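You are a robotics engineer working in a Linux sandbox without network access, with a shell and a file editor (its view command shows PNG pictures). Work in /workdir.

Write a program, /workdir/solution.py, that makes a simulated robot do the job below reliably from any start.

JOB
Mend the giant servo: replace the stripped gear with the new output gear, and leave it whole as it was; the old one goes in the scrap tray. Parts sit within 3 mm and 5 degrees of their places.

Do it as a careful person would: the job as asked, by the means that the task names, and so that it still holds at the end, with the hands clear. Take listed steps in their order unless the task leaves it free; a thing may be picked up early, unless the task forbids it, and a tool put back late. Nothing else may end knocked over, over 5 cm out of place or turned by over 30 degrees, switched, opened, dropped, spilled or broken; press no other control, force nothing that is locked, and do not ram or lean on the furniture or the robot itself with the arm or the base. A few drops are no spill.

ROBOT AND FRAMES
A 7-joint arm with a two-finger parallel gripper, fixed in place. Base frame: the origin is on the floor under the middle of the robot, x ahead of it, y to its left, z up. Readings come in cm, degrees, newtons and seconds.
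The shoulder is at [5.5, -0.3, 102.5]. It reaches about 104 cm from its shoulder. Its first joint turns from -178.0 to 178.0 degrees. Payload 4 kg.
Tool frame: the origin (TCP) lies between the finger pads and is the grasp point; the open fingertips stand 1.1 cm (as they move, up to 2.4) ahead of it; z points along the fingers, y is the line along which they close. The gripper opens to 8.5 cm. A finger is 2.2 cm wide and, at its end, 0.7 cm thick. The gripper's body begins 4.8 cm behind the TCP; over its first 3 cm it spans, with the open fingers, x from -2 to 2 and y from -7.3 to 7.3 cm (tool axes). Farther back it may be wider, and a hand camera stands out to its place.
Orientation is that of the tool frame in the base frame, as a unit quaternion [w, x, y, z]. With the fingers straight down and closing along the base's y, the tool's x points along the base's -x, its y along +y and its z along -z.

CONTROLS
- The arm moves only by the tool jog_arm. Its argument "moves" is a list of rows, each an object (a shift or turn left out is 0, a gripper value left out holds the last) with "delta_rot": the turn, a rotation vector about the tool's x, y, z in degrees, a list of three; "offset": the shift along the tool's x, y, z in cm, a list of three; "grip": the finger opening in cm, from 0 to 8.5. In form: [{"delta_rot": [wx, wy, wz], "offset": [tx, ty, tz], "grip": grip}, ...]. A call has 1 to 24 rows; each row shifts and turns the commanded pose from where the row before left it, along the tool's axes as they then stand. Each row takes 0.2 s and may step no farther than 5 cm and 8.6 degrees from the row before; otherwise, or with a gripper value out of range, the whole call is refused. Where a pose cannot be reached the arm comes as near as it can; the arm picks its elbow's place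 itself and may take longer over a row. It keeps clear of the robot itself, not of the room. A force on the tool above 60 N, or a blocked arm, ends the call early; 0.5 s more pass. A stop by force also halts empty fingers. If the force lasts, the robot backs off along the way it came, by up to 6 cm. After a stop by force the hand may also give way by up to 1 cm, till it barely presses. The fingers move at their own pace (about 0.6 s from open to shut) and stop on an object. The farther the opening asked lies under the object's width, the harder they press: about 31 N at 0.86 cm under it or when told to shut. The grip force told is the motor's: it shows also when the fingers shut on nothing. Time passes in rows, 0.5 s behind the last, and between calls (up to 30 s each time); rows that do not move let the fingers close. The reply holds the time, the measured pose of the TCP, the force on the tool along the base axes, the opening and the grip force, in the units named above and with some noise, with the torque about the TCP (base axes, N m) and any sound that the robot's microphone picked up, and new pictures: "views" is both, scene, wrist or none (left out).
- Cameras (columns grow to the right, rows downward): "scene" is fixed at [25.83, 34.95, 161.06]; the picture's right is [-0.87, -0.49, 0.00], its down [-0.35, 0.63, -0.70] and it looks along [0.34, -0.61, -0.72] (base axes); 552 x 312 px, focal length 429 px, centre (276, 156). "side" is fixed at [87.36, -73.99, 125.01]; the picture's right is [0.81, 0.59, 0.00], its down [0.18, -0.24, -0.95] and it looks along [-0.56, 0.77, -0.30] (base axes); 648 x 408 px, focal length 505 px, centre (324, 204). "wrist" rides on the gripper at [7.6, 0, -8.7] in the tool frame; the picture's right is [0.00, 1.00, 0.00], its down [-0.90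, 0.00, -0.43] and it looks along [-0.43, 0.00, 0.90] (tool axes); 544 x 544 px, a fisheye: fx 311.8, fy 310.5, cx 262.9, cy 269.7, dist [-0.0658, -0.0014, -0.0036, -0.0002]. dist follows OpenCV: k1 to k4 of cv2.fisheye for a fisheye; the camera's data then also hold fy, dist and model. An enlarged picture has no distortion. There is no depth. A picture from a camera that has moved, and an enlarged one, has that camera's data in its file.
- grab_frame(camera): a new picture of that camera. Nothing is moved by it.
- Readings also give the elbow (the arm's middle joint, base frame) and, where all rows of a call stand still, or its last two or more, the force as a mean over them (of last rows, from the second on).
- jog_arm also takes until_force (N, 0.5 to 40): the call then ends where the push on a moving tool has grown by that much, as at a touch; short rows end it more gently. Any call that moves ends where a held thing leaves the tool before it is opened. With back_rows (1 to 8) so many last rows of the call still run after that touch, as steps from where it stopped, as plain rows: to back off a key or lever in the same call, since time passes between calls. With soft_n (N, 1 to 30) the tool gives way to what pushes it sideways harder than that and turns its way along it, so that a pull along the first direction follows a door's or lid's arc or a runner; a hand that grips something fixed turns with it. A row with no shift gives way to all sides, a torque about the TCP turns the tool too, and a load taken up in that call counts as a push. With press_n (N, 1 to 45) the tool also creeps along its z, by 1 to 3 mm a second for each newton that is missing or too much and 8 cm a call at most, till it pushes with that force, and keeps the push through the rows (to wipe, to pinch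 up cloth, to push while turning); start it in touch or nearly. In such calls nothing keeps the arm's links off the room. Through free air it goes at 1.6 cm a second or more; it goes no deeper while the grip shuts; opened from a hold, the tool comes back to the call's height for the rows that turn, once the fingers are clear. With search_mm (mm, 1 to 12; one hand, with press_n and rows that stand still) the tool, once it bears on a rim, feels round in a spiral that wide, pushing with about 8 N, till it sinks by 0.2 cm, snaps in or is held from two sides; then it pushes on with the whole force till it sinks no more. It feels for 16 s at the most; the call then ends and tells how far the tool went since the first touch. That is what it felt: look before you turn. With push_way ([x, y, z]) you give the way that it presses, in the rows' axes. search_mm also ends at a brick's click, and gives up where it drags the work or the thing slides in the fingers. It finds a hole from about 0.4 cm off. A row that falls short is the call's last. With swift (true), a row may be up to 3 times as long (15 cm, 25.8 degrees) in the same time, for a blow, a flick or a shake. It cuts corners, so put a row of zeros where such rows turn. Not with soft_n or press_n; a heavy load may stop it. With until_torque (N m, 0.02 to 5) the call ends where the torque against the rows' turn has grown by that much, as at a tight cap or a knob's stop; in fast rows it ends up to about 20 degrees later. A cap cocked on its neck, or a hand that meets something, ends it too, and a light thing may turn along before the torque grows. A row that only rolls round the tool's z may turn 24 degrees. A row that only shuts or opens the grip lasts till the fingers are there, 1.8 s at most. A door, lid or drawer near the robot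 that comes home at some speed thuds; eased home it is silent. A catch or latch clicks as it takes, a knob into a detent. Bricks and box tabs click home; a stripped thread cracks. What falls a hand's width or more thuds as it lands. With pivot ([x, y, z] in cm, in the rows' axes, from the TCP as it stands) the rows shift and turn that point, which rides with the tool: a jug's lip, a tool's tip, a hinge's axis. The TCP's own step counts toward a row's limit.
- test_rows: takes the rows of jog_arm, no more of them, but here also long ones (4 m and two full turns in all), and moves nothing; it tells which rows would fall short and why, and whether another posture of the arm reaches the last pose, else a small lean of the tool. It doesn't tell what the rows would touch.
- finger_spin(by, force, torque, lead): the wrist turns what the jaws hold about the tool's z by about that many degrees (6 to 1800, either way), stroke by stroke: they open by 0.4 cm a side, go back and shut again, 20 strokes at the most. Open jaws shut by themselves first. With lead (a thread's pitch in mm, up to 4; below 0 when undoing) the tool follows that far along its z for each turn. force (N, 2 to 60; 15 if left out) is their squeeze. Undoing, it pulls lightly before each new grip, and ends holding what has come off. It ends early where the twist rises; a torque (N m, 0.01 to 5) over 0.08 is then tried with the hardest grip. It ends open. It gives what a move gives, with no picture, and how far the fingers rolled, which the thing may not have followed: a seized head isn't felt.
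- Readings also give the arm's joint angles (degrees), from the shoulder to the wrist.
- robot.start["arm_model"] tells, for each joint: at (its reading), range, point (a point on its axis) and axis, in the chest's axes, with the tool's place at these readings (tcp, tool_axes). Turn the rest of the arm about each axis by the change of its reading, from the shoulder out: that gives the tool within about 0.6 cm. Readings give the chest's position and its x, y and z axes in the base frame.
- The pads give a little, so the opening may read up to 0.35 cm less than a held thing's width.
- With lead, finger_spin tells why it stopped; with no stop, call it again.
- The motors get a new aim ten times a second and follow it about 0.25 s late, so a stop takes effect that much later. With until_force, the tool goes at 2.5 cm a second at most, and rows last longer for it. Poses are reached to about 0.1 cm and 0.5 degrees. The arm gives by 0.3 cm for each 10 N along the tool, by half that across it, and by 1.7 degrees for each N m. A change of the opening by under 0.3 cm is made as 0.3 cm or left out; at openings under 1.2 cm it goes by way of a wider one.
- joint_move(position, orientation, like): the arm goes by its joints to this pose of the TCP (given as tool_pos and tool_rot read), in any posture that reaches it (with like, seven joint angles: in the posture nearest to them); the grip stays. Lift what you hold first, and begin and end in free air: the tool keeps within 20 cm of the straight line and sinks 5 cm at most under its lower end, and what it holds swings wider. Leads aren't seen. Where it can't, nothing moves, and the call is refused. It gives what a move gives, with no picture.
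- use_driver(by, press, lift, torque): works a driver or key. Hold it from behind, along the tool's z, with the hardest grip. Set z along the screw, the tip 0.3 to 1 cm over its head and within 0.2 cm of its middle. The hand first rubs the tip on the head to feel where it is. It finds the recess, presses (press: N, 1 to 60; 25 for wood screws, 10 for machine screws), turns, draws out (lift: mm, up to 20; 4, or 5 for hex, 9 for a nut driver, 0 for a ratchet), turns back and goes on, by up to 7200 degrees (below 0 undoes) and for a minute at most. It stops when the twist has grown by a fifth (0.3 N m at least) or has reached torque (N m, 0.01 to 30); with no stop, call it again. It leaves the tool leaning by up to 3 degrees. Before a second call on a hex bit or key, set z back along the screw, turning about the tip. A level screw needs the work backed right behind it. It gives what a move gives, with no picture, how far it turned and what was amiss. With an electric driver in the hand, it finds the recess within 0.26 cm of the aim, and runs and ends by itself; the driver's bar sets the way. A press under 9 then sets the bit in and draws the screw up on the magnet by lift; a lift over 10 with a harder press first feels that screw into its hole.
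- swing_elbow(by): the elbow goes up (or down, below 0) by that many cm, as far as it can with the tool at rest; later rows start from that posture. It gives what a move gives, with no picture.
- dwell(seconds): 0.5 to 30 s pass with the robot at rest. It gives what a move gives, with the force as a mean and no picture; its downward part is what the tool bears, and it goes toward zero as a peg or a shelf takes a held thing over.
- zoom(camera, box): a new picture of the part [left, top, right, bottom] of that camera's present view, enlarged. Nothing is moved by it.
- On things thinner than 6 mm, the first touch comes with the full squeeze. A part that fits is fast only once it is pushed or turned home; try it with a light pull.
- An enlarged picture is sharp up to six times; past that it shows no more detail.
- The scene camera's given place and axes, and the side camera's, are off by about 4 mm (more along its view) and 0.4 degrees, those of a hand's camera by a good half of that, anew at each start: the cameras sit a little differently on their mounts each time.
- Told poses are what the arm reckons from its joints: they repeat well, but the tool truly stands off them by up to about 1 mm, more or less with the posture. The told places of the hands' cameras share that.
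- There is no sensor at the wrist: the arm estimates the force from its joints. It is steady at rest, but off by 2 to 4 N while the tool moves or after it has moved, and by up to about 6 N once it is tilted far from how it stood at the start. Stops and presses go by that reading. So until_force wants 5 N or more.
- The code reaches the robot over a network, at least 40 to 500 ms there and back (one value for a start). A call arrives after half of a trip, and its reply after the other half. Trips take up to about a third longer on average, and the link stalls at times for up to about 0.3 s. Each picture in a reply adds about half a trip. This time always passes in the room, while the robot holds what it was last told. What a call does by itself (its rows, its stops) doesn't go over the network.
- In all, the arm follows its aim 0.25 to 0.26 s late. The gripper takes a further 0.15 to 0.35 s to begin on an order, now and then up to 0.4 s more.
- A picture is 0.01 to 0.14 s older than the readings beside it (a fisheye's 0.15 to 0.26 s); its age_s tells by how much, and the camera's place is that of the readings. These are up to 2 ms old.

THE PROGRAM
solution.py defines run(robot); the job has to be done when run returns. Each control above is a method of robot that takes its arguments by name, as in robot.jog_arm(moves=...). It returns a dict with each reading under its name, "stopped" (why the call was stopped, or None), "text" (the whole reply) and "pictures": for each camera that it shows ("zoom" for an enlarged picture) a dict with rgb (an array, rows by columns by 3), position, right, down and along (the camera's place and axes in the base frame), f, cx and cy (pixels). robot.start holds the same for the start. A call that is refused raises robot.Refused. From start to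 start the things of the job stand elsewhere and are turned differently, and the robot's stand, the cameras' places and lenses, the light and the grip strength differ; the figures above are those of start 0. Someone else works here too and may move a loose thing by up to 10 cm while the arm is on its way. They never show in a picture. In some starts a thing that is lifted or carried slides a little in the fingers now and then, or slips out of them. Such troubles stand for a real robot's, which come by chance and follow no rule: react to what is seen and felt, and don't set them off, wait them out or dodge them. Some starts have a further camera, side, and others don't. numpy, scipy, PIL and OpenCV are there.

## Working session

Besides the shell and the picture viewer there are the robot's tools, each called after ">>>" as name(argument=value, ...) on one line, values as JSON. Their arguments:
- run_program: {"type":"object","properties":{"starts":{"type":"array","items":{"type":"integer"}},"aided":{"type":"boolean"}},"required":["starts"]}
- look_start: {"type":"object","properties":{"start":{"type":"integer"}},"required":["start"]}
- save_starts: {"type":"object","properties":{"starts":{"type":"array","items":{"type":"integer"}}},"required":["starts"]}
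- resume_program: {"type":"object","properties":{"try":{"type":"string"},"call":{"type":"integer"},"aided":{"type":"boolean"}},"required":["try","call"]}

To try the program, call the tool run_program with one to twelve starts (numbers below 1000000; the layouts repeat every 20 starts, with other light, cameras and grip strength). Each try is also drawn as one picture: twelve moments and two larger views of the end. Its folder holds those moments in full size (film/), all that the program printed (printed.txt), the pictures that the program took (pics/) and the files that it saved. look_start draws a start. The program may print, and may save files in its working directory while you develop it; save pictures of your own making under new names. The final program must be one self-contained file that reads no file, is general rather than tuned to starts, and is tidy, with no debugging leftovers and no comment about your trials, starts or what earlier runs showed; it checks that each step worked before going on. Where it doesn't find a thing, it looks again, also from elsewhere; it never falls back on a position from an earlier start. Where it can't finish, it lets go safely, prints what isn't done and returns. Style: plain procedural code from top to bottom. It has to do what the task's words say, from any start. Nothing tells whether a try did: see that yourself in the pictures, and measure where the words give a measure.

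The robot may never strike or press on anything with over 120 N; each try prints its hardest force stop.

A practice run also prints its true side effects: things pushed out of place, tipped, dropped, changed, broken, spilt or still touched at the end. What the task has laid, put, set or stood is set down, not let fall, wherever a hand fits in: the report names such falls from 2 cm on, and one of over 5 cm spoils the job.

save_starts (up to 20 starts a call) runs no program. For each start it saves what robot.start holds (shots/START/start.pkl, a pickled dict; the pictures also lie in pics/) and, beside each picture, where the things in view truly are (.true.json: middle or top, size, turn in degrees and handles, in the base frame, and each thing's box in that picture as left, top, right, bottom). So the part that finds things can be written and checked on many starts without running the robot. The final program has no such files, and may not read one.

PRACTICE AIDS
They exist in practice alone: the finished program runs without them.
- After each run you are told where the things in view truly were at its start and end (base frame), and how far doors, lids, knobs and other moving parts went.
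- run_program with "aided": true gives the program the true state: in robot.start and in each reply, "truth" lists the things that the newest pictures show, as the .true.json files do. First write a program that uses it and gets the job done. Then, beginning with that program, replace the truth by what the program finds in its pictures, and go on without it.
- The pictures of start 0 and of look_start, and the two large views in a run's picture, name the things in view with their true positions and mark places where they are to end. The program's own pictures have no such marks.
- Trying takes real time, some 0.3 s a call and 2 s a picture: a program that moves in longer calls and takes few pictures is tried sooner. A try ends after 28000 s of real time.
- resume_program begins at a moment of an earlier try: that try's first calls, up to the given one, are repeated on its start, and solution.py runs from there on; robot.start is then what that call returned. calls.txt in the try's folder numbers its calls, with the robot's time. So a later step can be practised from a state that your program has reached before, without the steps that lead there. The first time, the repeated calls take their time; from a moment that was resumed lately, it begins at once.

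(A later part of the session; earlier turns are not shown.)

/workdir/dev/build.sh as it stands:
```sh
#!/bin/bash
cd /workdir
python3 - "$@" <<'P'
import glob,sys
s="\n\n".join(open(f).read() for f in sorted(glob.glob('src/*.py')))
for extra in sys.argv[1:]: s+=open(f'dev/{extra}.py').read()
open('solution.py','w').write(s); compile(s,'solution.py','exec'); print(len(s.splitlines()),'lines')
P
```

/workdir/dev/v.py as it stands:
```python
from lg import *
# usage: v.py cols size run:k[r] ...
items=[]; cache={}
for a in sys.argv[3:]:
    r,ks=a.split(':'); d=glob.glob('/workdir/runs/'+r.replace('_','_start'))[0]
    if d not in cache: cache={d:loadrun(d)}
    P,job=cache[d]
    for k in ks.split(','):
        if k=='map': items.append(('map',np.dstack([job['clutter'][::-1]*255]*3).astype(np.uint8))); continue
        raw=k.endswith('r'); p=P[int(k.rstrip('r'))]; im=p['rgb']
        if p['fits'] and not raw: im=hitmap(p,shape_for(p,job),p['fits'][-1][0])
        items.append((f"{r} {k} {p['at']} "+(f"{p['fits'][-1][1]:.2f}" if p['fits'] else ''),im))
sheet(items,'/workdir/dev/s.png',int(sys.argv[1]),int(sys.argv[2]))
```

```bash
cd /workdir && n=$(grep -n "^scrap" runs/022_start62/notes.txt | head -1 | cut -d: -f1); sed -n "$n,$((n+16))p" runs/022_start62/notes.txt | cut -c1-150; grep -l "LOST.*old gear" runs/0*/notes.txt | while read f; do echo -n "$f: "; grep -A6 "LOST.*old gear" $f | grep -E "LOST|recognise old" | head -2 | sed -E 's/.*(S\[[^]]*\]).*/\1/' | tr '\n' ' '; grep -c INJECTED $f; done; python3 dev/v.py 2 420 022_76:map,76r
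```

```text
scrap old gear #118 t525.4
  pick_up old gear #118 t525.4
    plan_grip old gear G[0.0, 0.0, 3.1] w1.35 o3.4 tilt 0 lean 0 post [54.0, 28.0, 0.0, 65.0, -76.0]
    examine old gear p47 share 0.71/0.71 fill 0.92 [54.02, 0.86, 92.31] h-86.3 t0.4 TRUE d[0.02, -0.05, 0.01] dyaw4 tilt0
  INJECTED DROP
  LOST {'old gear'} at S[3.6, 0.5, 14.5] t577.8
  TRAVEL FAILED [12.1, 4.48] joints [1.7, 29.0, 4.7, 75.6, -1.5, 79.9, -68.5] post [57.0, 33.0, 0.0, 66.0, -58.0]
  examine tray p48 share 0.84/0.84 fill -1.00 [56.32, -11.14, 85.99] h0.0 t0.0 TRUE d[-0.08, -0.04, -0.03] dyaw90 tilt0
  find old gear #130 t577.8
    recognise old gear p54 score 0.56 fill 0.42 from [-0.1, -0.1, -0.3] S[13.8, 0.7, 1.4] t119 TRUE d[-0.02, -0.01, 0.08] dyaw-148 tilt119
fit new gear #143 t620.1
  pick_up new gear #143 t620.1
    plan_grip new gear G[0.0, 0.0, 3.1] w1.35 o3.4 tilt 0 lean 0 post [53.0, 35.0, 0.0, 57.0, -29.0]
    examine new gear p55 share 0.93/0.93 fill 0.99 [52.01, 20.47, 86.0] h159.7 t0.3 TRUE d[0.01, -0.03, 0.0] dyaw-156 tilt0
  grip True p56 share 0.90/0.90 H [-0.01, 0.03, 3.11] z[-0.0, -0.01, -1.0] TRUE d[0.03, 0.01, -0.01] dyaw-156 tilt1
  put_on  #152 t665.3
    INJECTED DROP
runs/010_start14/notes.txt:     LOST {'old gear'} 0
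runs/012_start24/notes.txt: S[13.5, 2.4, 8.0] 0
runs/012_start28/notes.txt: S[12.2, 2.3, 8.1] S[8.2, -1.5, 5.7] 0
runs/015_start44/notes.txt: S[5.6, 0.8, 14.5] S[5.7, 1.9, 1.5] 2
runs/015_start45/notes.txt: S[5.7, 0.8, 14.4] S[7.8, -1.2, 1.0] 1
runs/016_start44/notes.txt: S[7.6, 1.2, 12.5] S[7.6, 1.2, 0.7] 5
runs/016_start45/notes.txt: S[7.7, 1.2, 12.6] S[7.9, 0.8, 0.7] 6
runs/016_start47/notes.txt: S[3.6, 0.3, 14.5] S[8.1, -0.3, 0.9] 5
runs/017_start43/notes.txt: S[5.6, 0.8, 14.5] S[8.6, 1.8, 0.7] 4
runs/017_start48/notes.txt: S[3.6, 0.4, 14.6] S[8.9, 2.0, 1.0] 6
runs/018_start52/notes.txt: S[1.7, -0.0, 12.0] S[1.6, 0.0, 7.0] 0
runs/018_start58/notes.txt: S[1.6, 0.1, 11.0] S[1.5, 0.0, 6.9] 0
runs/018_start59/notes.txt: S[11.3, 2.1, 8.3] S[8.0, 1.3, 0.7] 0
runs/022_start62/notes.txt: S[3.6, 0.5, 14.5] S[13.8, 0.7, 1.4] 6
runs/022_start66/notes.txt: S[3.5, 0.5, 14.5] S[7.9, 0.4, 0.7] 4
runs/022_start69/notes.txt: S[3.6, 0.4, 14.5] 6
runs/022_start71/notes.txt: S[7.6, 1.3, 12.5] S[7.6, -2.6, 1.0] 6
runs/022_start76/notes.txt: S[5.5, -0.4, 14.5] S[5.4, 2.3, 1.6] 5
```

View /workdir/dev/s.png

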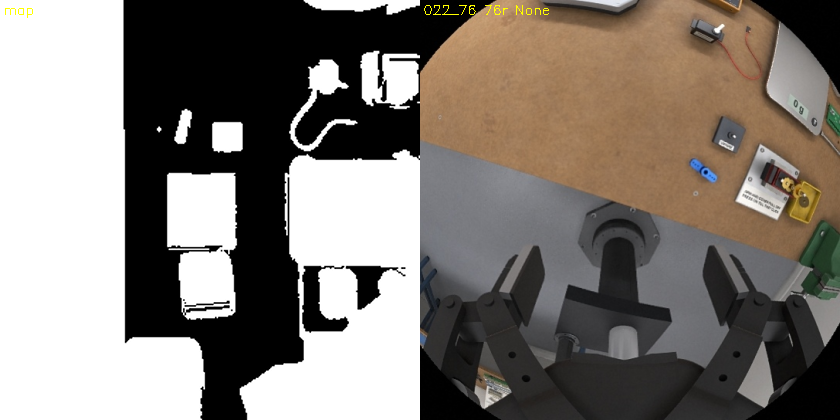

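```bash
cd /workdir && for s in 62 65 69 71; do f=runs/022_start$s/notes.txt; echo "== $s drops $(grep -c INJECTED $f) picks $(grep -c '^ *pick_up' $f) failed $(grep -c -- '-> pick_up False' $f) finds $(grep -c '^ *find' $f) recog $(grep -c recognise $f) NONE $(grep -c NONE $f) planNone $(grep -c 'plan_.* None' $f)"; done; python3 dev/sum2.py 022_start69 | cut -c1-105 | sed -E 's/ fill [0-9.]+//; s/ TRUE d\[[^]]*\]//' | grep -v plan_release | head -48
```

```text
== 62 drops 6 picks 17 failed 2 finds 15 recog 19 NONE 1 planNone 0
== 65 drops 3 picks 10 failed 0 finds 8 recog 7 NONE 1 planNone 0
== 69 drops 6 picks 23 failed 3 finds 23 recog 24 NONE 1 planNone 0
== 71 drops 6 picks 16 failed 0 finds 15 recog 19 NONE 0 planNone 0
== 022_start69 cpu 922 t 2252.0 pics 216 calls 685 j2min 13.9 j3max 77.0 j6max 117.5
   recognise new gear p14 score 0.84 S[-1.3, -7.3, 1.3] t0 tilt0
   LOST {'arm'} at S[-2.6, -2.1, 14.3] t145.0
   recognise arm p21 score 0.86 S[-2.4, -0.1, 8.6] t0 tilt0
   LOST {'arm'} at S[-6.9, -2.2, 13.3] t235.2
   recognise arm p28 score 0.73 S[-9.3, -5.1, 0.7] t179 tilt180
   LOST {'cover'} at S[-6.7, -0.7, 13.4] t314.4
   recognise cover p35 score 0.44 S[-14.9, -3.8, 1.2] t176 tilt180
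   false p38:0.13 p41:0.14
   recognise cover p47 score 0.86 S[-14.9, -3.7, 1.4] t180 tilt180
   LOST {'old gear'} at S[3.6, 0.4, 14.5] t542.7
   examine tray p49 share 0.16/0.16 fill -1.00 NONE [66.53, -27.26, 85.99] h0.0 t0.0 TRUE d[-0.17, 0.04, 
   UNTWIST joint_move [-21.1, 41.6, 8.6, 29.0, -6.5, 101.6, 102.4]
   recognise old gear p58 score 0.67 S[8.4, 2.8, 0.7] t180 tilt180
   plan_grip old gear G[0.0, 0.0, -1.2] w2.55 o4.5 tilt 180 lean 0
   recognise old gear p66 score 0.63 S[7.4, 7.9, 0.7] t180 tilt180
   plan_grip old gear G[0.0, 0.0, -1.2] w2.55 o4.5 tilt 180 lean 0
   recognise old gear p76 score 0.70 S[14.8, 2.7, 1.1] t180 tilt180
   LOST {'new gear'} at S[1.1, -1.3, 14.5] t858.2
   recognise new gear p84 score 0.84 S[3.4, -4.3, 1.3] t0 tilt0
   plan_grip cover G[-1.0, -0.0, 0.6] w3.4 o5.4 tilt 180 lean 48
   LOST {'cover'} at S[-18.4, -1.7, 10.9] t982.5
   recognise cover p99 score 0.93 S[-20.7, -7.8, 1.4] t179 tilt180
   plan_grip cover G[-0.8, 0.0, 0.4] w3.4 o5.4 tilt 179 lean 36
   recognise cover p107 score 0.73 S[-20.1, 0.5, 3.1] t91 tilt90
   plan_grip cover G[-0.8, -0.0, 2.6] w3.4 o5.4 tilt 91 lean 54
   recognise cover p115 score 0.80 S[-26.6, -3.3, 1.5] t0 tilt0
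   plan_grip arm G[-0.0, -0.8, -1.7] w1.6 o3.6 tilt 179 lean 30
   recognise arm p133 score 0.66 S[-20.0, 2.2, 1.0] t106 tilt103
   plan_grip arm G[-0.0, -1.6, 1.7] w5.6 o7.6 tilt 106 lean 60
   recognise arm p141 score 0.89 S[-25.9, -3.4, 0.6] t1 tilt0
   LOST {'arm'} at S[-11.6, -3.3, 8.9] t1514.8
   recognise arm p149 score 0.84 S[-13.0, -3.5, 0.7] t180 tilt180
   plan_grip arm G[-0.0, -1.8, -1.2] w1.6 o3.6 tilt 180 lean 60
   UNTWIST joint_move [2.3, 34.8, 4.7, 40.7, -2.6, 104.8, -98.6]
   recognise arm p156 score 0.78 S[-11.0, -3.5, 0.6] t180 tilt180
   plan_grip arm G[-0.5, 0.0, -1.5] w1.6 o3.6 tilt 180 lean 36
   recognise arm p164 score 0.79 S[-21.7, -4.0, 0.6] t178 tilt180
   plan_grip arm G[-1.2, 0.0, -1.1] w1.6 o3.6 tilt 178 lean 60
   recognise arm p172 score 0.76 S[-22.2, 1.4, 0.6] t178 tilt180
   plan_grip arm G[-1.2, 0.0, -1.1] w1.6 o3.6 tilt 178 lean 60
   recognise arm p180 score 0.78 S[-19.1, -6.6, 0.6] t179 tilt180
   plan_grip arm G[0.0, -1.6, -1.4] w1.6 o3.6 tilt 179 lean 54
   recognise arm p187 score 0.83 S[-17.8, -7.1, 0.7] t180 tilt180
   plan_grip arm G[0.0, 0.7, -1.7] w1.6 o3.6 tilt 180 lean 30
   recognise arm p195 score 0.70 S[-20.4, 1.0, 0.8] t107 tilt103
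   plan_grip arm G[-0.0, 1.7, 1.3] w5.6 o7.6 tilt 107 lean 48
   recognise arm p203 score 0.85 S[-25.8, -2.9, 0.6] t1 tilt0
```

```bash
cd /workdir && dev/build.sh && md5sum solution.py && grep -c "development" solution.py
```

```text
1536 lines
3235582aaac53c92bad4ea35011e337e  solution.py
0
```

>>> run_program(starts=[212,213,214,215,216,217,218,219,220,221])

```text
start 212: the program ran to its end; ended at 364 s after 175 calls; force stops 0; side effects: none; picture: runs/023_start212/film.png
truly, at the start (base frame, cm): output gear middle [46.5, -7.8, 87.3], turned -77.0 degrees; gear cover middle [54.0, -2.5, 92.5], turned -90.0 degrees; output arm middle [54.0, -4.1, 94.7], turned -90.0 degrees; scrap tray top [56.5, -16.0, 86.4], turned -90.0 degrees; spare part peg middle [56.5, 10.0, 87.2], turned -90.0 degrees; scrap tray middle [56.5, -16.0, 87.0], turned -90.0 degrees
truly, at the end (base frame, cm): output gear middle [54.0, -4.1, 93.0], turned -144.0 degrees; gear cover middle [54.0, -2.5, 92.5], turned -90.0 degrees; output arm middle [54.0, -4.1, 94.7], turned -90.0 degrees; stripped gear middle [56.5, -15.8, 87.1], turned -58.0 degrees; scrap tray top [56.5, -16.0, 86.4], turned -90.0 degrees; scrap tray middle [56.5, -16.0, 87.0], turned -90.0 degrees; flux brush middle [68.8, -16.5, 86.4], turned 90.0 degrees; bench scale tare button middle [68.9, -7.0, 87.9], slid to -0.0 (shut 0.0, open 0.2); soldering iron middle [77.7, -26.0, 90.3], turned -90.0 degrees; vice jaw middle [40.0, -33.0, 93.0], slid to 0.0 (shut 0.0, open 8.0); green splitter board middle [75.0, -16.0, 86.7], turned -90.0 degrees; iron stand middle [77.5, -26.0, 88.6], turned -90.0 degrees; bench scale middle [77.5, -1.5, 86.9], turned -90.0 degrees; spare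 part peg middle [56.5, 10.0, 87.2], turned -90.0 degrees; solder reel middle [74.5, -34.8, 87.2], turned -70.0 degrees; vice screw bar middle [32.5, -33.0, 90.6], turned to 0.0 degrees (shut 0.0, open -200.0)
truly, parts that move: bench scale tare button slides from 0 (shut) to 2 (open) mm: -0 at the start, -0 to -0 on the way, -0 at the end; servo horn turns from -62 (shut) to 62 (open) degrees: 20 at the start, 20 to 20 on the way, 20 at the end; vice jaw slides from 0 (shut) to 80 (open) mm: 0 at the start, 0 to 0 on the way, 0 at the end; vice screw bar turns from 0 (shut) to -200 (open) degrees: 0 at the start, 0 to 0 on the way, 0 at the end; aileron trim knob turns from -90 (shut) to 90 (open) degrees: -0 at the start, -0 to -0 on the way, -0 at the end; tester knob turns from -120 (shut) to 120 (open) degrees: -0 at the start, -0 to -0 on the way, -0 at the end; aileron stick turns from 0 (shut) to 25 (open) degrees: 0 at the start, 0 to 0 on the way, 0 at the end
The servo is mended and closed, and the stripped gear is in the scrap tray.

start 213: the program ran to its end; ended at 405 s after 195 calls; force stops 0; side effects: none; picture: runs/023_start213/film.png
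truly, at the start (base frame, cm): output gear middle [58.4, -16.0, 87.3], turned 40.0 degrees; gear cover middle [64.0, -17.5, 92.5], turned -90.0 degrees; output arm middle [64.0, -19.1, 94.7], turned -90.0 degrees; scrap tray top [66.5, -31.0, 86.4], turned -90.0 degrees; vice screw bar middle [42.5, -48.0, 90.6], turned to 0.0 degrees (shut 0.0, open -200.0); vice jaw middle [50.0, -48.0, 93.0], slid to 0.0 (shut 0.0, open 8.0)
truly, at the end (base frame, cm): output gear middle [64.0, -19.1, 93.0], turned -33.0 degrees; gear cover middle [64.0, -17.5, 92.5], turned -90.0 degrees; output arm middle [64.0, -19.1, 94.7], turned -91.0 degrees; stripped gear middle [66.5, -30.9, 87.1], turned -59.0 degrees; scrap tray top [66.5, -31.0, 86.4], turned -90.0 degrees; scrap tray middle [66.5, -31.0, 87.0], turned -90.0 degrees; flux brush middle [78.8, -31.5, 86.4], turned 90.0 degrees; bench scale tare button middle [78.9, -22.0, 87.9], slid to -0.0 (shut 0.0, open 0.2); vice jaw middle [50.0, -48.0, 93.0], slid to 0.0 (shut 0.0, open 8.0); soldering iron middle [87.7, -41.0, 90.3], turned -90.0 degrees; green splitter board middle [85.0, -31.0, 86.7], turned -90.0 degrees; iron stand middle [87.5, -41.0, 88.6], turned -90.0 degrees; bench scale middle [87.5, -16.5, 86.9], turned -90.0 degrees; spare part peg middle [66.5, -5.0, 87.2], turned -90.0 degrees; vice screw bar middle [42.5, -48.0, 90.6], turned to 0.0 degrees (shut 0.0, open -200.0); solder reel middle [84.5, -49.8, 87.2], turned -70.0 degrees
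truly, parts that move: vice screw bar turns from 0 (shut) to -200 (open) degrees: 0 at the start, 0 to 0 on the way, 0 at the end; vice jaw slides from 0 (shut) to 80 (open) mm: 0 at the start, 0 to 0 on the way, 0 at the end; bench scale tare button slides from 0 (shut) to 2 (open) mm: -0 at the start, -0 to -0 on the way, -0 at the end; servo horn turns from -62 (shut) to 62 (open) degrees: 20 at the start, 20 to 20 on the way, 20 at the end; aileron trim knob turns from -90 (shut) to 90 (open) degrees: -0 at the start, -0 to -0 on the way, -0 at the end; tester knob turns from -120 (shut) to 120 (open) degrees: -0 at the start, -0 to -0 on the way, -0 at the end; tester switch turns from -12 (shut) to 12 (open) degrees: -12 at the start, -12 to -12 on the way, -12 at the end; aileron stick turns from 0 (shut) to 25 (open) degrees: 0 at the start, 0 to 0 on the way, 0 at the end
The servo is mended and closed, and the stripped gear is in the scrap tray.

start 214: the program ran to its end; ended at 462 s after 196 calls; force stops 0; side effects: none; picture: runs/023_start214/film.png
truly, at the start (base frame, cm): output gear middle [67.9, -3.4, 87.3], turned 67.0 degrees; gear cover middle [64.0, -2.5, 92.5], turned -90.0 degrees; output arm middle [64.0, -4.1, 94.7], turned -90.0 degrees; scrap tray top [66.5, -16.0, 86.4], turned -90.0 degrees; spare part peg middle [66.5, 10.0, 87.2], turned -90.0 degrees
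truly, at the end (base frame, cm): output gear middle [64.0, -4.1, 93.0], turned -24.0 degrees; gear cover middle [64.0, -2.5, 92.5], turned -90.0 degrees; output arm middle [64.0, -4.1, 94.7], turned -90.0 degrees; stripped gear middle [66.5, -15.9, 87.1], turned -58.0 degrees; scrap tray top [66.5, -16.0, 86.4], turned -90.0 degrees; scrap tray middle [66.5, -16.0, 87.0], turned -90.0 degrees; flux brush middle [78.8, -16.5, 86.4], turned 90.0 degrees; bench scale tare button middle [78.9, -7.0, 87.9], slid to -0.0 (shut 0.0, open 0.2); soldering iron middle [87.7, -26.0, 90.3], turned -90.0 degrees; vice jaw middle [50.0, -33.0, 93.0], slid to 0.0 (shut 0.0, open 8.0); green splitter board middle [85.0, -16.0, 86.7], turned -90.0 degrees; iron stand middle [87.5, -26.0, 88.6], turned -90.0 degrees; bench scale middle [87.5, -1.5, 86.9], turned -90.0 degrees; solder reel middle [84.5, -34.8, 87.2], turned -70.0 degrees; spare part peg middle [66.5, 10.0, 87.2], turned -90.0 degrees; vice screw bar middle [42.5, -33.0, 90.6], turned to 0.0 degrees (shut 0.0, open -200.0)
truly, parts that move: bench scale tare button slides from 0 (shut) to 2 (open) mm: -0 at the start, -0 to -0 on the way, -0 at the end; servo horn turns from -62 (shut) to 62 (open) degrees: 20 at the start, 20 to 20 on the way, 20 at the end; vice jaw slides from 0 (shut) to 80 (open) mm: 0 at the start, 0 to 0 on the way, 0 at the end; aileron trim knob turns from -90 (shut) to 90 (open) degrees: -0 at the start, -0 to -0 on the way, -0 at the end; tester knob turns from -120 (shut) to 120 (open) degrees: -0 at the start, -0 to -0 on the way, -0 at the end; tester switch turns from -12 (shut) to 12 (open) degrees: -12 at the start, -12 to -12 on the way, -12 at the end; aileron stick turns from 0 (shut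) to 25 (open) degrees: 0 at the start, 0 to 0 on the way, 0 at the end; transmitter switch turns from -12 (shut) to 12 (open) degrees: -12 at the start, -12 to -12 on the way, -12 at the end
The servo is mended and closed, and the stripped gear is in the scrap tray.

start 215: the program ran to its end; ended at 390 s after 179 calls; force stops 0; side effects: none; picture: runs/023_start215/film.png
truly, at the start (base frame, cm): output gear middle [58.8, -9.4, 87.3], turned 111.0 degrees; gear cover middle [64.0, -12.5, 92.5], turned -90.0 degrees; output arm middle [64.0, -14.1, 94.7], turned -90.0 degrees; scrap tray top [66.5, -26.0, 86.4], turned -90.0 degrees; spare part peg middle [66.5, 0.0, 87.2], turned -90.0 degrees; servo horn middle [81.9, 8.8, 90.1], turned to 20.0 degrees (shut -62.0, open 62.0)
truly, at the end (base frame, cm): output gear middle [64.0, -14.1, 93.0], turned 6.0 degrees; gear cover middle [64.0, -12.5, 92.5], turned -90.0 degrees; output arm middle [64.0, -14.1, 94.7], turned -90.0 degrees; stripped gear middle [66.2, -26.0, 87.1], turned -63.0 degrees; scrap tray top [66.5, -26.0, 86.4], turned -90.0 degrees; scrap tray middle [66.5, -26.0, 87.0], turned -90.0 degrees; flux brush middle [78.8, -26.5, 86.4], turned 90.0 degrees; bench scale tare button middle [78.9, -17.0, 87.9], slid to -0.0 (shut 0.0, open 0.2); soldering iron middle [87.7, -36.0, 90.3], turned -90.0 degrees; vice jaw middle [49.9, -43.0, 93.0], slid to 0.0 (shut 0.0, open 8.0); green splitter board middle [85.0, -26.0, 86.7], turned -90.0 degrees; iron stand middle [87.5, -36.0, 88.6], turned -90.0 degrees; bench scale middle [87.5, -11.5, 86.9], turned -90.0 degrees; solder reel middle [84.5, -44.8, 87.2], turned -70.0 degrees; spare part peg middle [66.5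, 0.0, 87.2], turned -90.0 degrees; vice screw bar middle [42.5, -43.0, 90.6], turned to 0.0 degrees (shut 0.0, open -200.0)
truly, parts that move: servo horn turns from -62 (shut) to 62 (open) degrees: 20 at the start, 20 to 20 on the way, 20 at the end; bench scale tare button slides from 0 (shut) to 2 (open) mm: -0 at the start, -0 to -0 on the way, -0 at the end; vice jaw slides from 0 (shut) to 80 (open) mm: 0 at the start, 0 to 0 on the way, 0 at the end; vice screw bar turns from 0 (shut) to -200 (open) degrees: 0 at the start, 0 to 0 on the way, 0 at the end; aileron trim knob turns from -90 (shut) to 90 (open) degrees: -0 at the start, -0 to -0 on the way, -0 at the end; tester knob turns from -120 (shut) to 120 (open) degrees: -0 at the start, -0 to -0 on the way, -0 at the end; tester switch turns from -12 (shut) to 12 (open) degrees: -12 at the start, -12 to -12 on the way, -12 at the end; aileron stick turns from 0 (shut) to 25 (open) degrees: 0 at the start, 0 to 0 on the way, 0 at the end
The servo is mended and closed, and the stripped gear is in the scrap tray.

start 216: the program ran to its end; ended at 354 s after 178 calls; force stops 0; side effects: none; picture: runs/023_start216/film.png
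truly, at the start (base frame, cm): output gear middle [76.3, 9.4, 86.7], turned -86.0 degrees; gear cover middle [69.0, -7.5, 92.5], turned -90.0 degrees; output arm middle [69.0, -9.1, 94.7], turned -90.0 degrees; scrap tray top [67.9, -18.7, 86.4], turned 5.0 degrees
truly, at the end (base frame, cm): output gear middle [69.0, -9.1, 93.0], turned 177.0 degrees; gear cover middle [69.0, -7.5, 92.5], turned -90.0 degrees; output arm middle [69.0, -9.1, 94.7], turned -90.0 degrees; stripped gear middle [67.9, -18.4, 87.1], turned -59.0 degrees; scrap tray top [67.9, -18.7, 86.4], turned 5.0 degrees; scrap tray middle [67.9, -18.7, 87.0], turned 5.0 degrees; bench scale tare button middle [83.9, -12.0, 87.9], slid to -0.0 (shut 0.0, open 0.2); flux brush middle [83.8, -21.5, 86.4], turned 90.0 degrees; vice jaw middle [54.9, -38.0, 93.0], slid to 0.0 (shut 0.0, open 8.0); green splitter board middle [90.0, -21.0, 86.7], turned -90.0 degrees; soldering iron middle [92.7, -31.0, 90.3], turned -90.0 degrees; spare part peg middle [71.5, 5.0, 87.2], turned -90.0 degrees; vice screw bar middle [47.5, -38.0, 90.6], turned to 0.0 degrees (shut 0.0, open -200.0); bench scale middle [92.5, -6.5, 86.9], turned -90.0 degrees; iron stand middle [92.5, -31.0, 88.6], turned -90.0 degrees; solder reel middle [89.5, -39.8, 87.2], turned -70.0 degrees
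truly, parts that move: bench scale tare button slides from 0 (shut) to 2 (open) mm: -0 at the start, -0 to -0 on the way, -0 at the end; servo horn turns from -62 (shut) to 62 (open) degrees: 20 at the start, 20 to 20 on the way, 20 at the end; vice jaw slides from 0 (shut) to 80 (open) mm: 0 at the start, 0 to 0 on the way, 0 at the end; tester knob turns from -120 (shut) to 120 (open) degrees: -0 at the start, -0 to -0 on the way, -0 at the end; aileron trim knob turns from -90 (shut) to 90 (open) degrees: -0 at the start, -0 to -0 on the way, -0 at the end; tester switch turns from -12 (shut) to 12 (open) degrees: -12 at the start, -12 to -12 on the way, -12 at the end; aileron stick turns from 0 (shut) to 25 (open) degrees: 0 at the start, 0 to 0 on the way, 0 at the end; transmitter switch turns from -12 (shut) to 12 (open) degrees: -12 at the start, -12 to -12 on the way, -12 at the end
The servo is mended and closed, and the stripped gear is in the scrap tray.

start 217: the program ran to its end; ended at 370 s after 174 calls; force stops 0; side effects: none; picture: runs/023_start217/film.png
truly, at the start (base frame, cm): output gear middle [67.4, 12.2, 86.7], turned -55.0 degrees; gear cover middle [69.0, -2.5, 92.5], turned -90.0 degrees; output arm middle [69.0, -4.1, 94.7], turned -90.0 degrees; scrap tray top [71.5, -16.0, 86.4], turned -90.0 degrees; spare part peg middle [63.6, 11.2, 87.2], turned -81.0 degrees; scrap tray middle [71.5, -16.0, 87.0], turned -90.0 degrees; vice jaw middle [55.0, -33.0, 93.0], slid to 0.0 (shut 0.0, open 8.0); vice screw bar middle [47.5, -33.0, 90.6], turned to 0.0 degrees (shut 0.0, open -200.0)
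truly, at the end (base frame, cm): output gear middle [69.0, -4.1, 93.0], turned -153.0 degrees; gear cover middle [69.0, -2.5, 92.5], turned -90.0 degrees; output arm middle [69.0, -4.1, 94.7], turned -90.0 degrees; stripped gear middle [71.3, -15.9, 87.1], turned -28.0 degrees; scrap tray top [71.5, -16.0, 86.4], turned -90.0 degrees; scrap tray middle [71.5, -16.0, 87.0], turned -90.0 degrees; flux brush middle [83.8, -16.5, 86.4], turned 90.0 degrees; bench scale tare button middle [83.9, -7.0, 87.9], slid to -0.0 (shut 0.0, open 0.2); vice jaw middle [55.0, -33.0, 93.0], slid to 0.0 (shut 0.0, open 8.0); soldering iron middle [92.7, -26.0, 90.3], turned -90.0 degrees; green splitter board middle [90.0, -16.0, 86.7], turned -90.0 degrees; iron stand middle [92.5, -26.0, 88.6], turned -90.0 degrees; bench scale middle [92.5, -1.5, 86.9], turned -90.0 degrees; solder reel middle [89.5, -34.8, 87.2], turned -70.0 degrees; flux jar lid middle [99.5, -15.2, 88.4], turned -90.0 degrees; spare part peg middle [63.6, 11.2, 87.2], turned -81.0 degrees
truly, parts that move: vice jaw slides from 0 (shut) to 80 (open) mm: 0 at the start, 0 to 0 on the way, 0 at the end; vice screw bar turns from 0 (shut) to -200 (open) degrees: 0 at the start, 0 to 0 on the way, 0 at the end; bench scale tare button slides from 0 (shut) to 2 (open) mm: -0 at the start, -0 to -0 on the way, -0 at the end; servo horn turns from -62 (shut) to 62 (open) degrees: 20 at the start, 20 to 20 on the way, 20 at the end; aileron trim knob turns from -90 (shut) to 90 (open) degrees: -0 at the start, -0 to -0 on the way, -0 at the end; tester knob turns from -120 (shut) to 120 (open) degrees: -0 at the start, -0 to -0 on the way, -0 at the end; tester switch turns from -12 (shut) to 12 (open) degrees: -12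 at the start, -12 to -12 on the way, -12 at the end; aileron stick turns from 0 (shut) to 25 (open) degrees: 0 at the start, 0 to 0 on the way, 0 at the end
The servo is mended and closed, and the stripped gear is in the scrap tray.

start 218: the program ran to its end; ended at 434 s after 206 calls; force stops 0; side effects: none; picture: runs/023_start218/film.png
truly, at the start (base frame, cm): output gear middle [56.8, -14.9, 87.0], turned -133.0 degrees; gear cover middle [64.0, -7.5, 92.5], turned -90.0 degrees; output arm middle [64.0, -9.1, 94.7], turned -90.0 degrees; scrap tray top [66.5, -21.0, 86.4], turned -90.0 degrees; vice screw bar middle [42.5, -38.0, 90.6], turned to 0.0 degrees (shut 0.0, open -200.0); vice jaw middle [49.9, -38.0, 93.0], slid to 0.0 (shut 0.0, open 8.0); scrap tray middle [66.5, -21.0, 87.0], turned -90.0 degrees
truly, at the end (base frame, cm): output gear middle [64.0, -9.1, 93.0], turned 136.0 degrees; gear cover middle [64.0, -7.5, 92.5], turned -90.0 degrees; output arm middle [64.0, -9.1, 94.7], turned -90.0 degrees; stripped gear middle [66.2, -20.9, 87.1], turned -64.0 degrees; scrap tray top [66.5, -21.0, 86.4], turned -90.0 degrees; scrap tray middle [66.5, -21.0, 87.0], turned -90.0 degrees; flux brush middle [78.8, -21.5, 86.4], turned 90.0 degrees; bench scale tare button middle [78.9, -12.0, 87.9], slid to -0.0 (shut 0.0, open 0.2); soldering iron middle [87.7, -31.0, 90.3], turned -90.0 degrees; vice jaw middle [49.9, -38.0, 93.0], slid to 0.0 (shut 0.0, open 8.0); green splitter board middle [85.0, -21.0, 86.7], turned -90.0 degrees; iron stand middle [87.5, -31.0, 88.6], turned -90.0 degrees; bench scale middle [87.5, -6.5, 86.9], turned -90.0 degrees; solder reel middle [84.5, -39.8, 87.2], turned -70.0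 degrees; spare part peg middle [66.5, 5.0, 87.2], turned -90.0 degrees; vice screw bar middle [42.5, -38.0, 90.6], turned to 0.0 degrees (shut 0.0, open -200.0)
truly, parts that move: vice screw bar turns from 0 (shut) to -200 (open) degrees: 0 at the start, 0 to 0 on the way, 0 at the end; vice jaw slides from 0 (shut) to 80 (open) mm: 0 at the start, 0 to 0 on the way, 0 at the end; bench scale tare button slides from 0 (shut) to 2 (open) mm: -0 at the start, -0 to -0 on the way, -0 at the end; servo horn turns from -62 (shut) to 62 (open) degrees: 20 at the start, 20 to 20 on the way, 20 at the end; aileron trim knob turns from -90 (shut) to 90 (open) degrees: -0 at the start, -0 to -0 on the way, -0 at the end; tester knob turns from -120 (shut) to 120 (open) degrees: -0 at the start, -0 to -0 on the way, -0 at the end; aileron stick turns from 0 (shut) to 25 (open) degrees: 0 at the start, 0 to 0 on the way, 0 at the end; flap lever turns from -25 (shut) to 25 (open) degrees: -25 at the start, -25 to -25 on the way, -25 at the end
The servo is mended and closed, and the stripped gear is in the scrap tray.

start 219: the program ran to its end; ended at 444 s after 194 calls; force stops 0; side effects: none; picture: runs/023_start219/film.png
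truly, at the start (base frame, cm): output gear middle [57.0, 14.1, 87.2], turned 134.0 degrees; gear cover middle [54.0, -2.5, 92.5], turned -90.0 degrees; output arm middle [54.0, -4.1, 94.7], turned -90.0 degrees; scrap tray top [56.5, -16.0, 86.4], turned -90.0 degrees; spare part peg middle [52.8, 13.7, 87.2], turned -56.0 degrees; black test servo middle [71.5, 20.0, 87.9], turned -90.0 degrees; aileron trim knob middle [73.2, 34.5, 91.0], turned to -0.0 degrees (shut -90.0, open 90.0)
truly, at the end (base frame, cm): output gear middle [54.0, -4.1, 93.0], turned 26.0 degrees; gear cover middle [54.0, -2.5, 92.5], turned -90.0 degrees; output arm middle [54.0, -4.1, 94.7], turned -90.0 degrees; stripped gear middle [56.3, -15.8, 87.1], turned -59.0 degrees; scrap tray top [56.5, -16.0, 86.4], turned -90.0 degrees; scrap tray middle [56.5, -16.0, 87.0], turned -90.0 degrees; flux brush middle [68.8, -16.5, 86.4], turned 90.0 degrees; bench scale tare button middle [68.9, -7.0, 87.9], slid to -0.0 (shut 0.0, open 0.2); soldering iron middle [77.7, -26.0, 90.3], turned -90.0 degrees; vice jaw middle [40.0, -33.0, 93.0], slid to 0.0 (shut 0.0, open 8.0); green splitter board middle [75.0, -16.0, 86.7], turned -90.0 degrees; iron stand middle [77.5, -26.0, 88.6], turned -90.0 degrees; bench scale middle [77.5, -1.5, 86.9], turned -90.0 degrees; solder reel middle [74.5, -34.8, 87.2], turned -70.0 degrees; vice screw bar middle [32.5, -33.0, 90.6], turned to 0.0 degrees (shut 0.0, open -200.0); flux jar lid middle [84.5, -15.2, 88.4], turned -90.0 degrees
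truly, parts that move: aileron trim knob turns from -90 (shut) to 90 (open) degrees: -0 at the start, -0 to -0 on the way, -0 at the end; bench scale tare button slides from 0 (shut) to 2 (open) mm: -0 at the start, -0 to -0 on the way, -0 at the end; vice jaw slides from 0 (shut) to 80 (open) mm: 0 at the start, 0 to 0 on the way, 0 at the end; servo horn turns from -62 (shut) to 62 (open) degrees: 20 at the start, 20 to 20 on the way, 20 at the end; tester knob turns from -120 (shut) to 120 (open) degrees: -0 at the start, -0 to -0 on the way, -0 at the end; tester switch turns from -12 (shut) to 12 (open) degrees: -12 at the start, -12 to -12 on the way, -12 at the end; aileron stick turns from 0 (shut) to 25 (open) degrees: 0 at the start, 0 to 0 on the way, 0 at the end; flap lever turns from -25 (shut) to 25 (open) degrees: -25 at the start, -25 to -25 on the way, -25 at the end
The servo is mended and closed, and the stripped gear is in the scrap tray.

start 220: the program ran to its end; ended at 436 s after 182 calls; force stops 0; side effects: none; picture: runs/023_start220/film.png
truly, at the start (base frame, cm): output gear middle [55.1, -5.6, 86.7], turned 136.0 degrees; gear cover middle [64.0, -2.5, 92.5], turned -90.0 degrees; output arm middle [64.0, -4.1, 94.7], turned -90.0 degrees; scrap tray top [66.5, -16.0, 86.4], turned -90.0 degrees; spare part peg middle [66.5, 10.0, 87.2], turned -90.0 degrees
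truly, at the end (base frame, cm): output gear middle [64.0, -4.1, 93.0], turned 36.0 degrees; gear cover middle [64.0, -2.5, 92.5], turned -90.0 degrees; output arm middle [64.0, -4.1, 94.7], turned -90.0 degrees; stripped gear middle [66.4, -15.9, 87.1], turned -64.0 degrees; scrap tray top [66.5, -16.0, 86.4], turned -90.0 degrees; scrap tray middle [66.5, -16.0, 87.0], turned -90.0 degrees; flux brush middle [78.8, -16.5, 86.4], turned 90.0 degrees; bench scale tare button middle [78.9, -7.0, 87.9], slid to -0.0 (shut 0.0, open 0.2); soldering iron middle [87.7, -26.0, 90.3], turned -90.0 degrees; vice jaw middle [50.0, -33.0, 93.0], slid to 0.0 (shut 0.0, open 8.0); green splitter board middle [85.0, -16.0, 86.7], turned -90.0 degrees; iron stand middle [87.5, -26.0, 88.6], turned -90.0 degrees; bench scale middle [87.5, -1.5, 86.9], turned -90.0 degrees; solder reel middle [84.5, -34.8, 87.2], turned -70.0 degrees; spare part peg middle [66.5, 10.0, 87.2], turned -90.0 degrees; vice screw bar middle [42.5, -33.0, 90.6], turned to 0.0 degrees (shut 0.0, open -200.0)
truly, parts that move: bench scale tare button slides from 0 (shut) to 2 (open) mm: -0 at the start, -0 to -0 on the way, -0 at the end; vice jaw slides from 0 (shut) to 80 (open) mm: 0 at the start, 0 to 0 on the way, 0 at the end; servo horn turns from -62 (shut) to 62 (open) degrees: 20 at the start, 20 to 20 on the way, 20 at the end; vice screw bar turns from 0 (shut) to -200 (open) degrees: 0 at the start, 0 to 0 on the way, 0 at the end; aileron trim knob turns from -90 (shut) to 90 (open) degrees: -0 at the start, -0 to -0 on the way, -0 at the end; tester knob turns from -120 (shut) to 120 (open) degrees: -0 at the start, -0 to -0 on the way, -0 at the end; tester switch turns from -12 (shut)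 to 12 (open) degrees: -12 at the start, -12 to -12 on the way, -12 at the end; aileron stick turns from 0 (shut) to 25 (open) degrees: 0 at the start, 0 to 0 on the way, 0 at the end
The servo is mended and closed, and the stripped gear is in the scrap tray.

start 221: the program ran to its end; ended at 440 s after 214 calls; force stops 0; side effects: none; picture: runs/023_start221/film.png
truly, at the start (base frame, cm): output gear middle [61.1, 1.5, 86.7], turned 24.0 degrees; gear cover middle [54.0, -2.5, 92.5], turned -90.0 degrees; output arm middle [54.0, -4.1, 94.7], turned -90.0 degrees; scrap tray top [56.5, -16.0, 86.4], turned -90.0 degrees; vice jaw middle [40.0, -33.0, 93.0], slid to 0.0 (shut 0.0, open 8.0); vice screw bar middle [32.5, -33.0, 90.6], turned to 0.0 degrees (shut 0.0, open -200.0); scrap tray middle [56.5, -16.0, 87.0], turned -90.0 degrees
truly, at the end (base frame, cm): output gear middle [54.0, -4.1, 93.0], turned -54.0 degrees; gear cover middle [54.0, -2.5, 92.5], turned -90.0 degrees; output arm middle [54.0, -4.1, 94.7], turned -90.0 degrees; stripped gear middle [56.2, -16.1, 87.1], turned 167.0 degrees; scrap tray top [56.1, -15.9, 86.4], turned -98.0 degrees; scrap tray middle [56.1, -15.9, 87.0], turned -98.0 degrees; flux brush middle [68.8, -16.5, 86.4], turned 90.0 degrees; bench scale tare button middle [68.9, -7.0, 87.9], slid to -0.0 (shut 0.0, open 0.2); vice jaw middle [40.0, -33.0, 93.0], slid to 0.0 (shut 0.0, open 8.0); soldering iron middle [77.7, -26.0, 90.3], turned -90.0 degrees; green splitter board middle [75.0, -16.0, 86.7], turned -90.0 degrees; iron stand middle [77.5, -26.0, 88.6], turned -90.0 degrees; bench scale middle [77.5, -1.5, 86.9], turned -90.0 degrees; spare part peg middle [56.5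, 10.0, 87.2], turned -90.0 degrees; solder reel middle [74.5, -34.8, 87.2], turned -70.0 degrees; vice screw bar middle [32.5, -33.0, 90.6], turned to 0.0 degrees (shut 0.0, open -200.0)
truly, parts that move: vice jaw slides from 0 (shut) to 80 (open) mm: 0 at the start, 0 to 0 on the way, 0 at the end; vice screw bar turns from 0 (shut) to -200 (open) degrees: 0 at the start, 0 to 0 on the way, 0 at the end; bench scale tare button slides from 0 (shut) to 2 (open) mm: -0 at the start, -0 to -0 on the way, -0 at the end; servo horn turns from -62 (shut) to 62 (open) degrees: 20 at the start, 20 to 20 on the way, 20 at the end; tester knob turns from -120 (shut) to 120 (open) degrees: -0 at the start, -0 to -0 on the way, -0 at the end; aileron trim knob turns from -90 (shut) to 90 (open) degrees: -0 at the start, -0 to -0 on the way, -0 at the end; tester switch turns from -12 (shut) to 12 (open) degrees: -12 at the start, -12 to -12 on the way, -12 at the end; aileron stick turns from 0 (shut) to 25 (open) degrees: 0 at the start, 0 to 0 on the way, 0 at the end
The servo is mended and closed, and the stripped gear is in the scrap tray.
```

```bash
cd /workdir && md5sum solution.py && wc -l solution.py && ls runs | tail -15 && for d in runs/023_start*; do echo "== $d $(wc -l < $d/calls.txt) calls"; cat $d/printed.txt | tail -8; done; ls runs/023_start221
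```

```text
3235582aaac53c92bad4ea35011e337e  solution.py
1536 solution.py
022_start65
022_start66
022_start69
022_start71
022_start76
023_start212
023_start213
023_start214
023_start215
023_start216
023_start217
023_start218
023_start219
023_start220
023_start221
== runs/023_start212 175 calls
The servo is mended and closed, and the stripped gear is in the scrap tray.
== runs/023_start213 195 calls
The servo is mended and closed, and the stripped gear is in the scrap tray.
== runs/023_start214 196 calls
The servo is mended and closed, and the stripped gear is in the scrap tray.
== runs/023_start215 179 calls
The servo is mended and closed, and the stripped gear is in the scrap tray.
== runs/023_start216 178 calls
The servo is mended and closed, and the stripped gear is in the scrap tray.
== runs/023_start217 174 calls
The servo is mended and closed, and the stripped gear is in the scrap tray.
== runs/023_start218 206 calls
The servo is mended and closed, and the stripped gear is in the scrap tray.
== runs/023_start219 194 calls
The servo is mended and closed, and the stripped gear is in the scrap tray.
== runs/023_start220 182 calls
The servo is mended and closed, and the stripped gear is in the scrap tray.
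== runs/023_start221 214 calls
The servo is mended and closed, and the stripped gear is in the scrap tray.
calls.txt
film
film.png
pics
printed.txt
solution.py
```

```bash
cd /workdir && grep -n "open(\|np.load\|pickle\|imread\|imwrite\|truth\|start0\|\.save" solution.py; echo ---; grep -n "print(" solution.py; echo ---; sed -n 1,80p solution.py
```

```text
---
836:    tops = [footprint(job, [solid]) * (solid[1][:, 2].max() - job["bench"])
897:            odds *= 1 - 0.7 * cv2.dilate(footprint(job, solids_of(other, job["at"][other])), np.ones((5, 5)))
1026:def footprint(job, solids):
1040:    known = cv2.dilate(footprint(job, surroundings(job, None)["solids"]), np.ones((9, 9)))
1532:            print(f"Stopped, because {trouble}. Not done: {', '.join(step[0] for step in steps[done:])}.")
1535:        print("The servo is mended and closed, and the stripped gear is in the scrap tray.")
---
"""Mend the giant servo: take off its arm and cover, scrap the stripped gear, fit the new one and close it again.

Lengths are in cm and angles in degrees. A pose is a 4 x 4 matrix, in the base frame unless said otherwise.
"""
from itertools import product

import cv2
import numpy as np
from numpy.linalg import inv, norm
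from scipy.optimize import least_squares
from scipy.spatial.transform import Rotation


# ---------------------------------------------------------------- geometry

UP = np.array([0.0, 0.0, 1.0])


def pose(p=(0, 0, 0), R=np.eye(3)):
    X = np.eye(4)
    X[:3, :3], X[:3, 3] = R, p
    return X


def turn(axis, degrees):
    """Rotation about "x", "y", "z" or a unit vector."""
    if isinstance(axis, str):
        axis = np.eye(3)["xyz".index(axis)]
    return cv2.Rodrigues(np.radians(degrees) * np.asarray(axis, float))[0]


def twist(v):
    """Pose from a shift in cm and a rotation vector in degrees."""
    return pose(v[:3], cv2.Rodrigues(np.radians(v[3:6]))[0])


def rotvec(R):
    return Rotation.from_matrix(R).as_rotvec(degrees=True)


def apply(X, P):
    return np.asarray(P, float) @ X[:3, :3].T + X[:3, 3]


def unit(v):
    return v / (norm(v, axis=-1, keepdims=True) + 1e-12)


def wrap(degrees):
    return (degrees + 180) % 360 - 180


def heading(v):
    return np.degrees(np.arctan2(v[1], v[0]))


def between(a, b):
    return np.degrees(np.arccos(np.clip(unit(a) @ unit(b), -1, 1)))


def tilt_of(X):
    return between(X[:3, 2], UP)


def lies_over(X):
    return tilt_of(X) > 45


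def apart(X, Y):
    """The distance and the angle between two poses."""
    return norm(X[:3, 3] - Y[:3, 3]), norm(rotvec(X[:3, :3].T @ Y[:3, :3]))


def raised(X, height):
    return pose(height * UP) @ X


def backed(T, distance):
    return T @ pose([0, 0, -distance])
```

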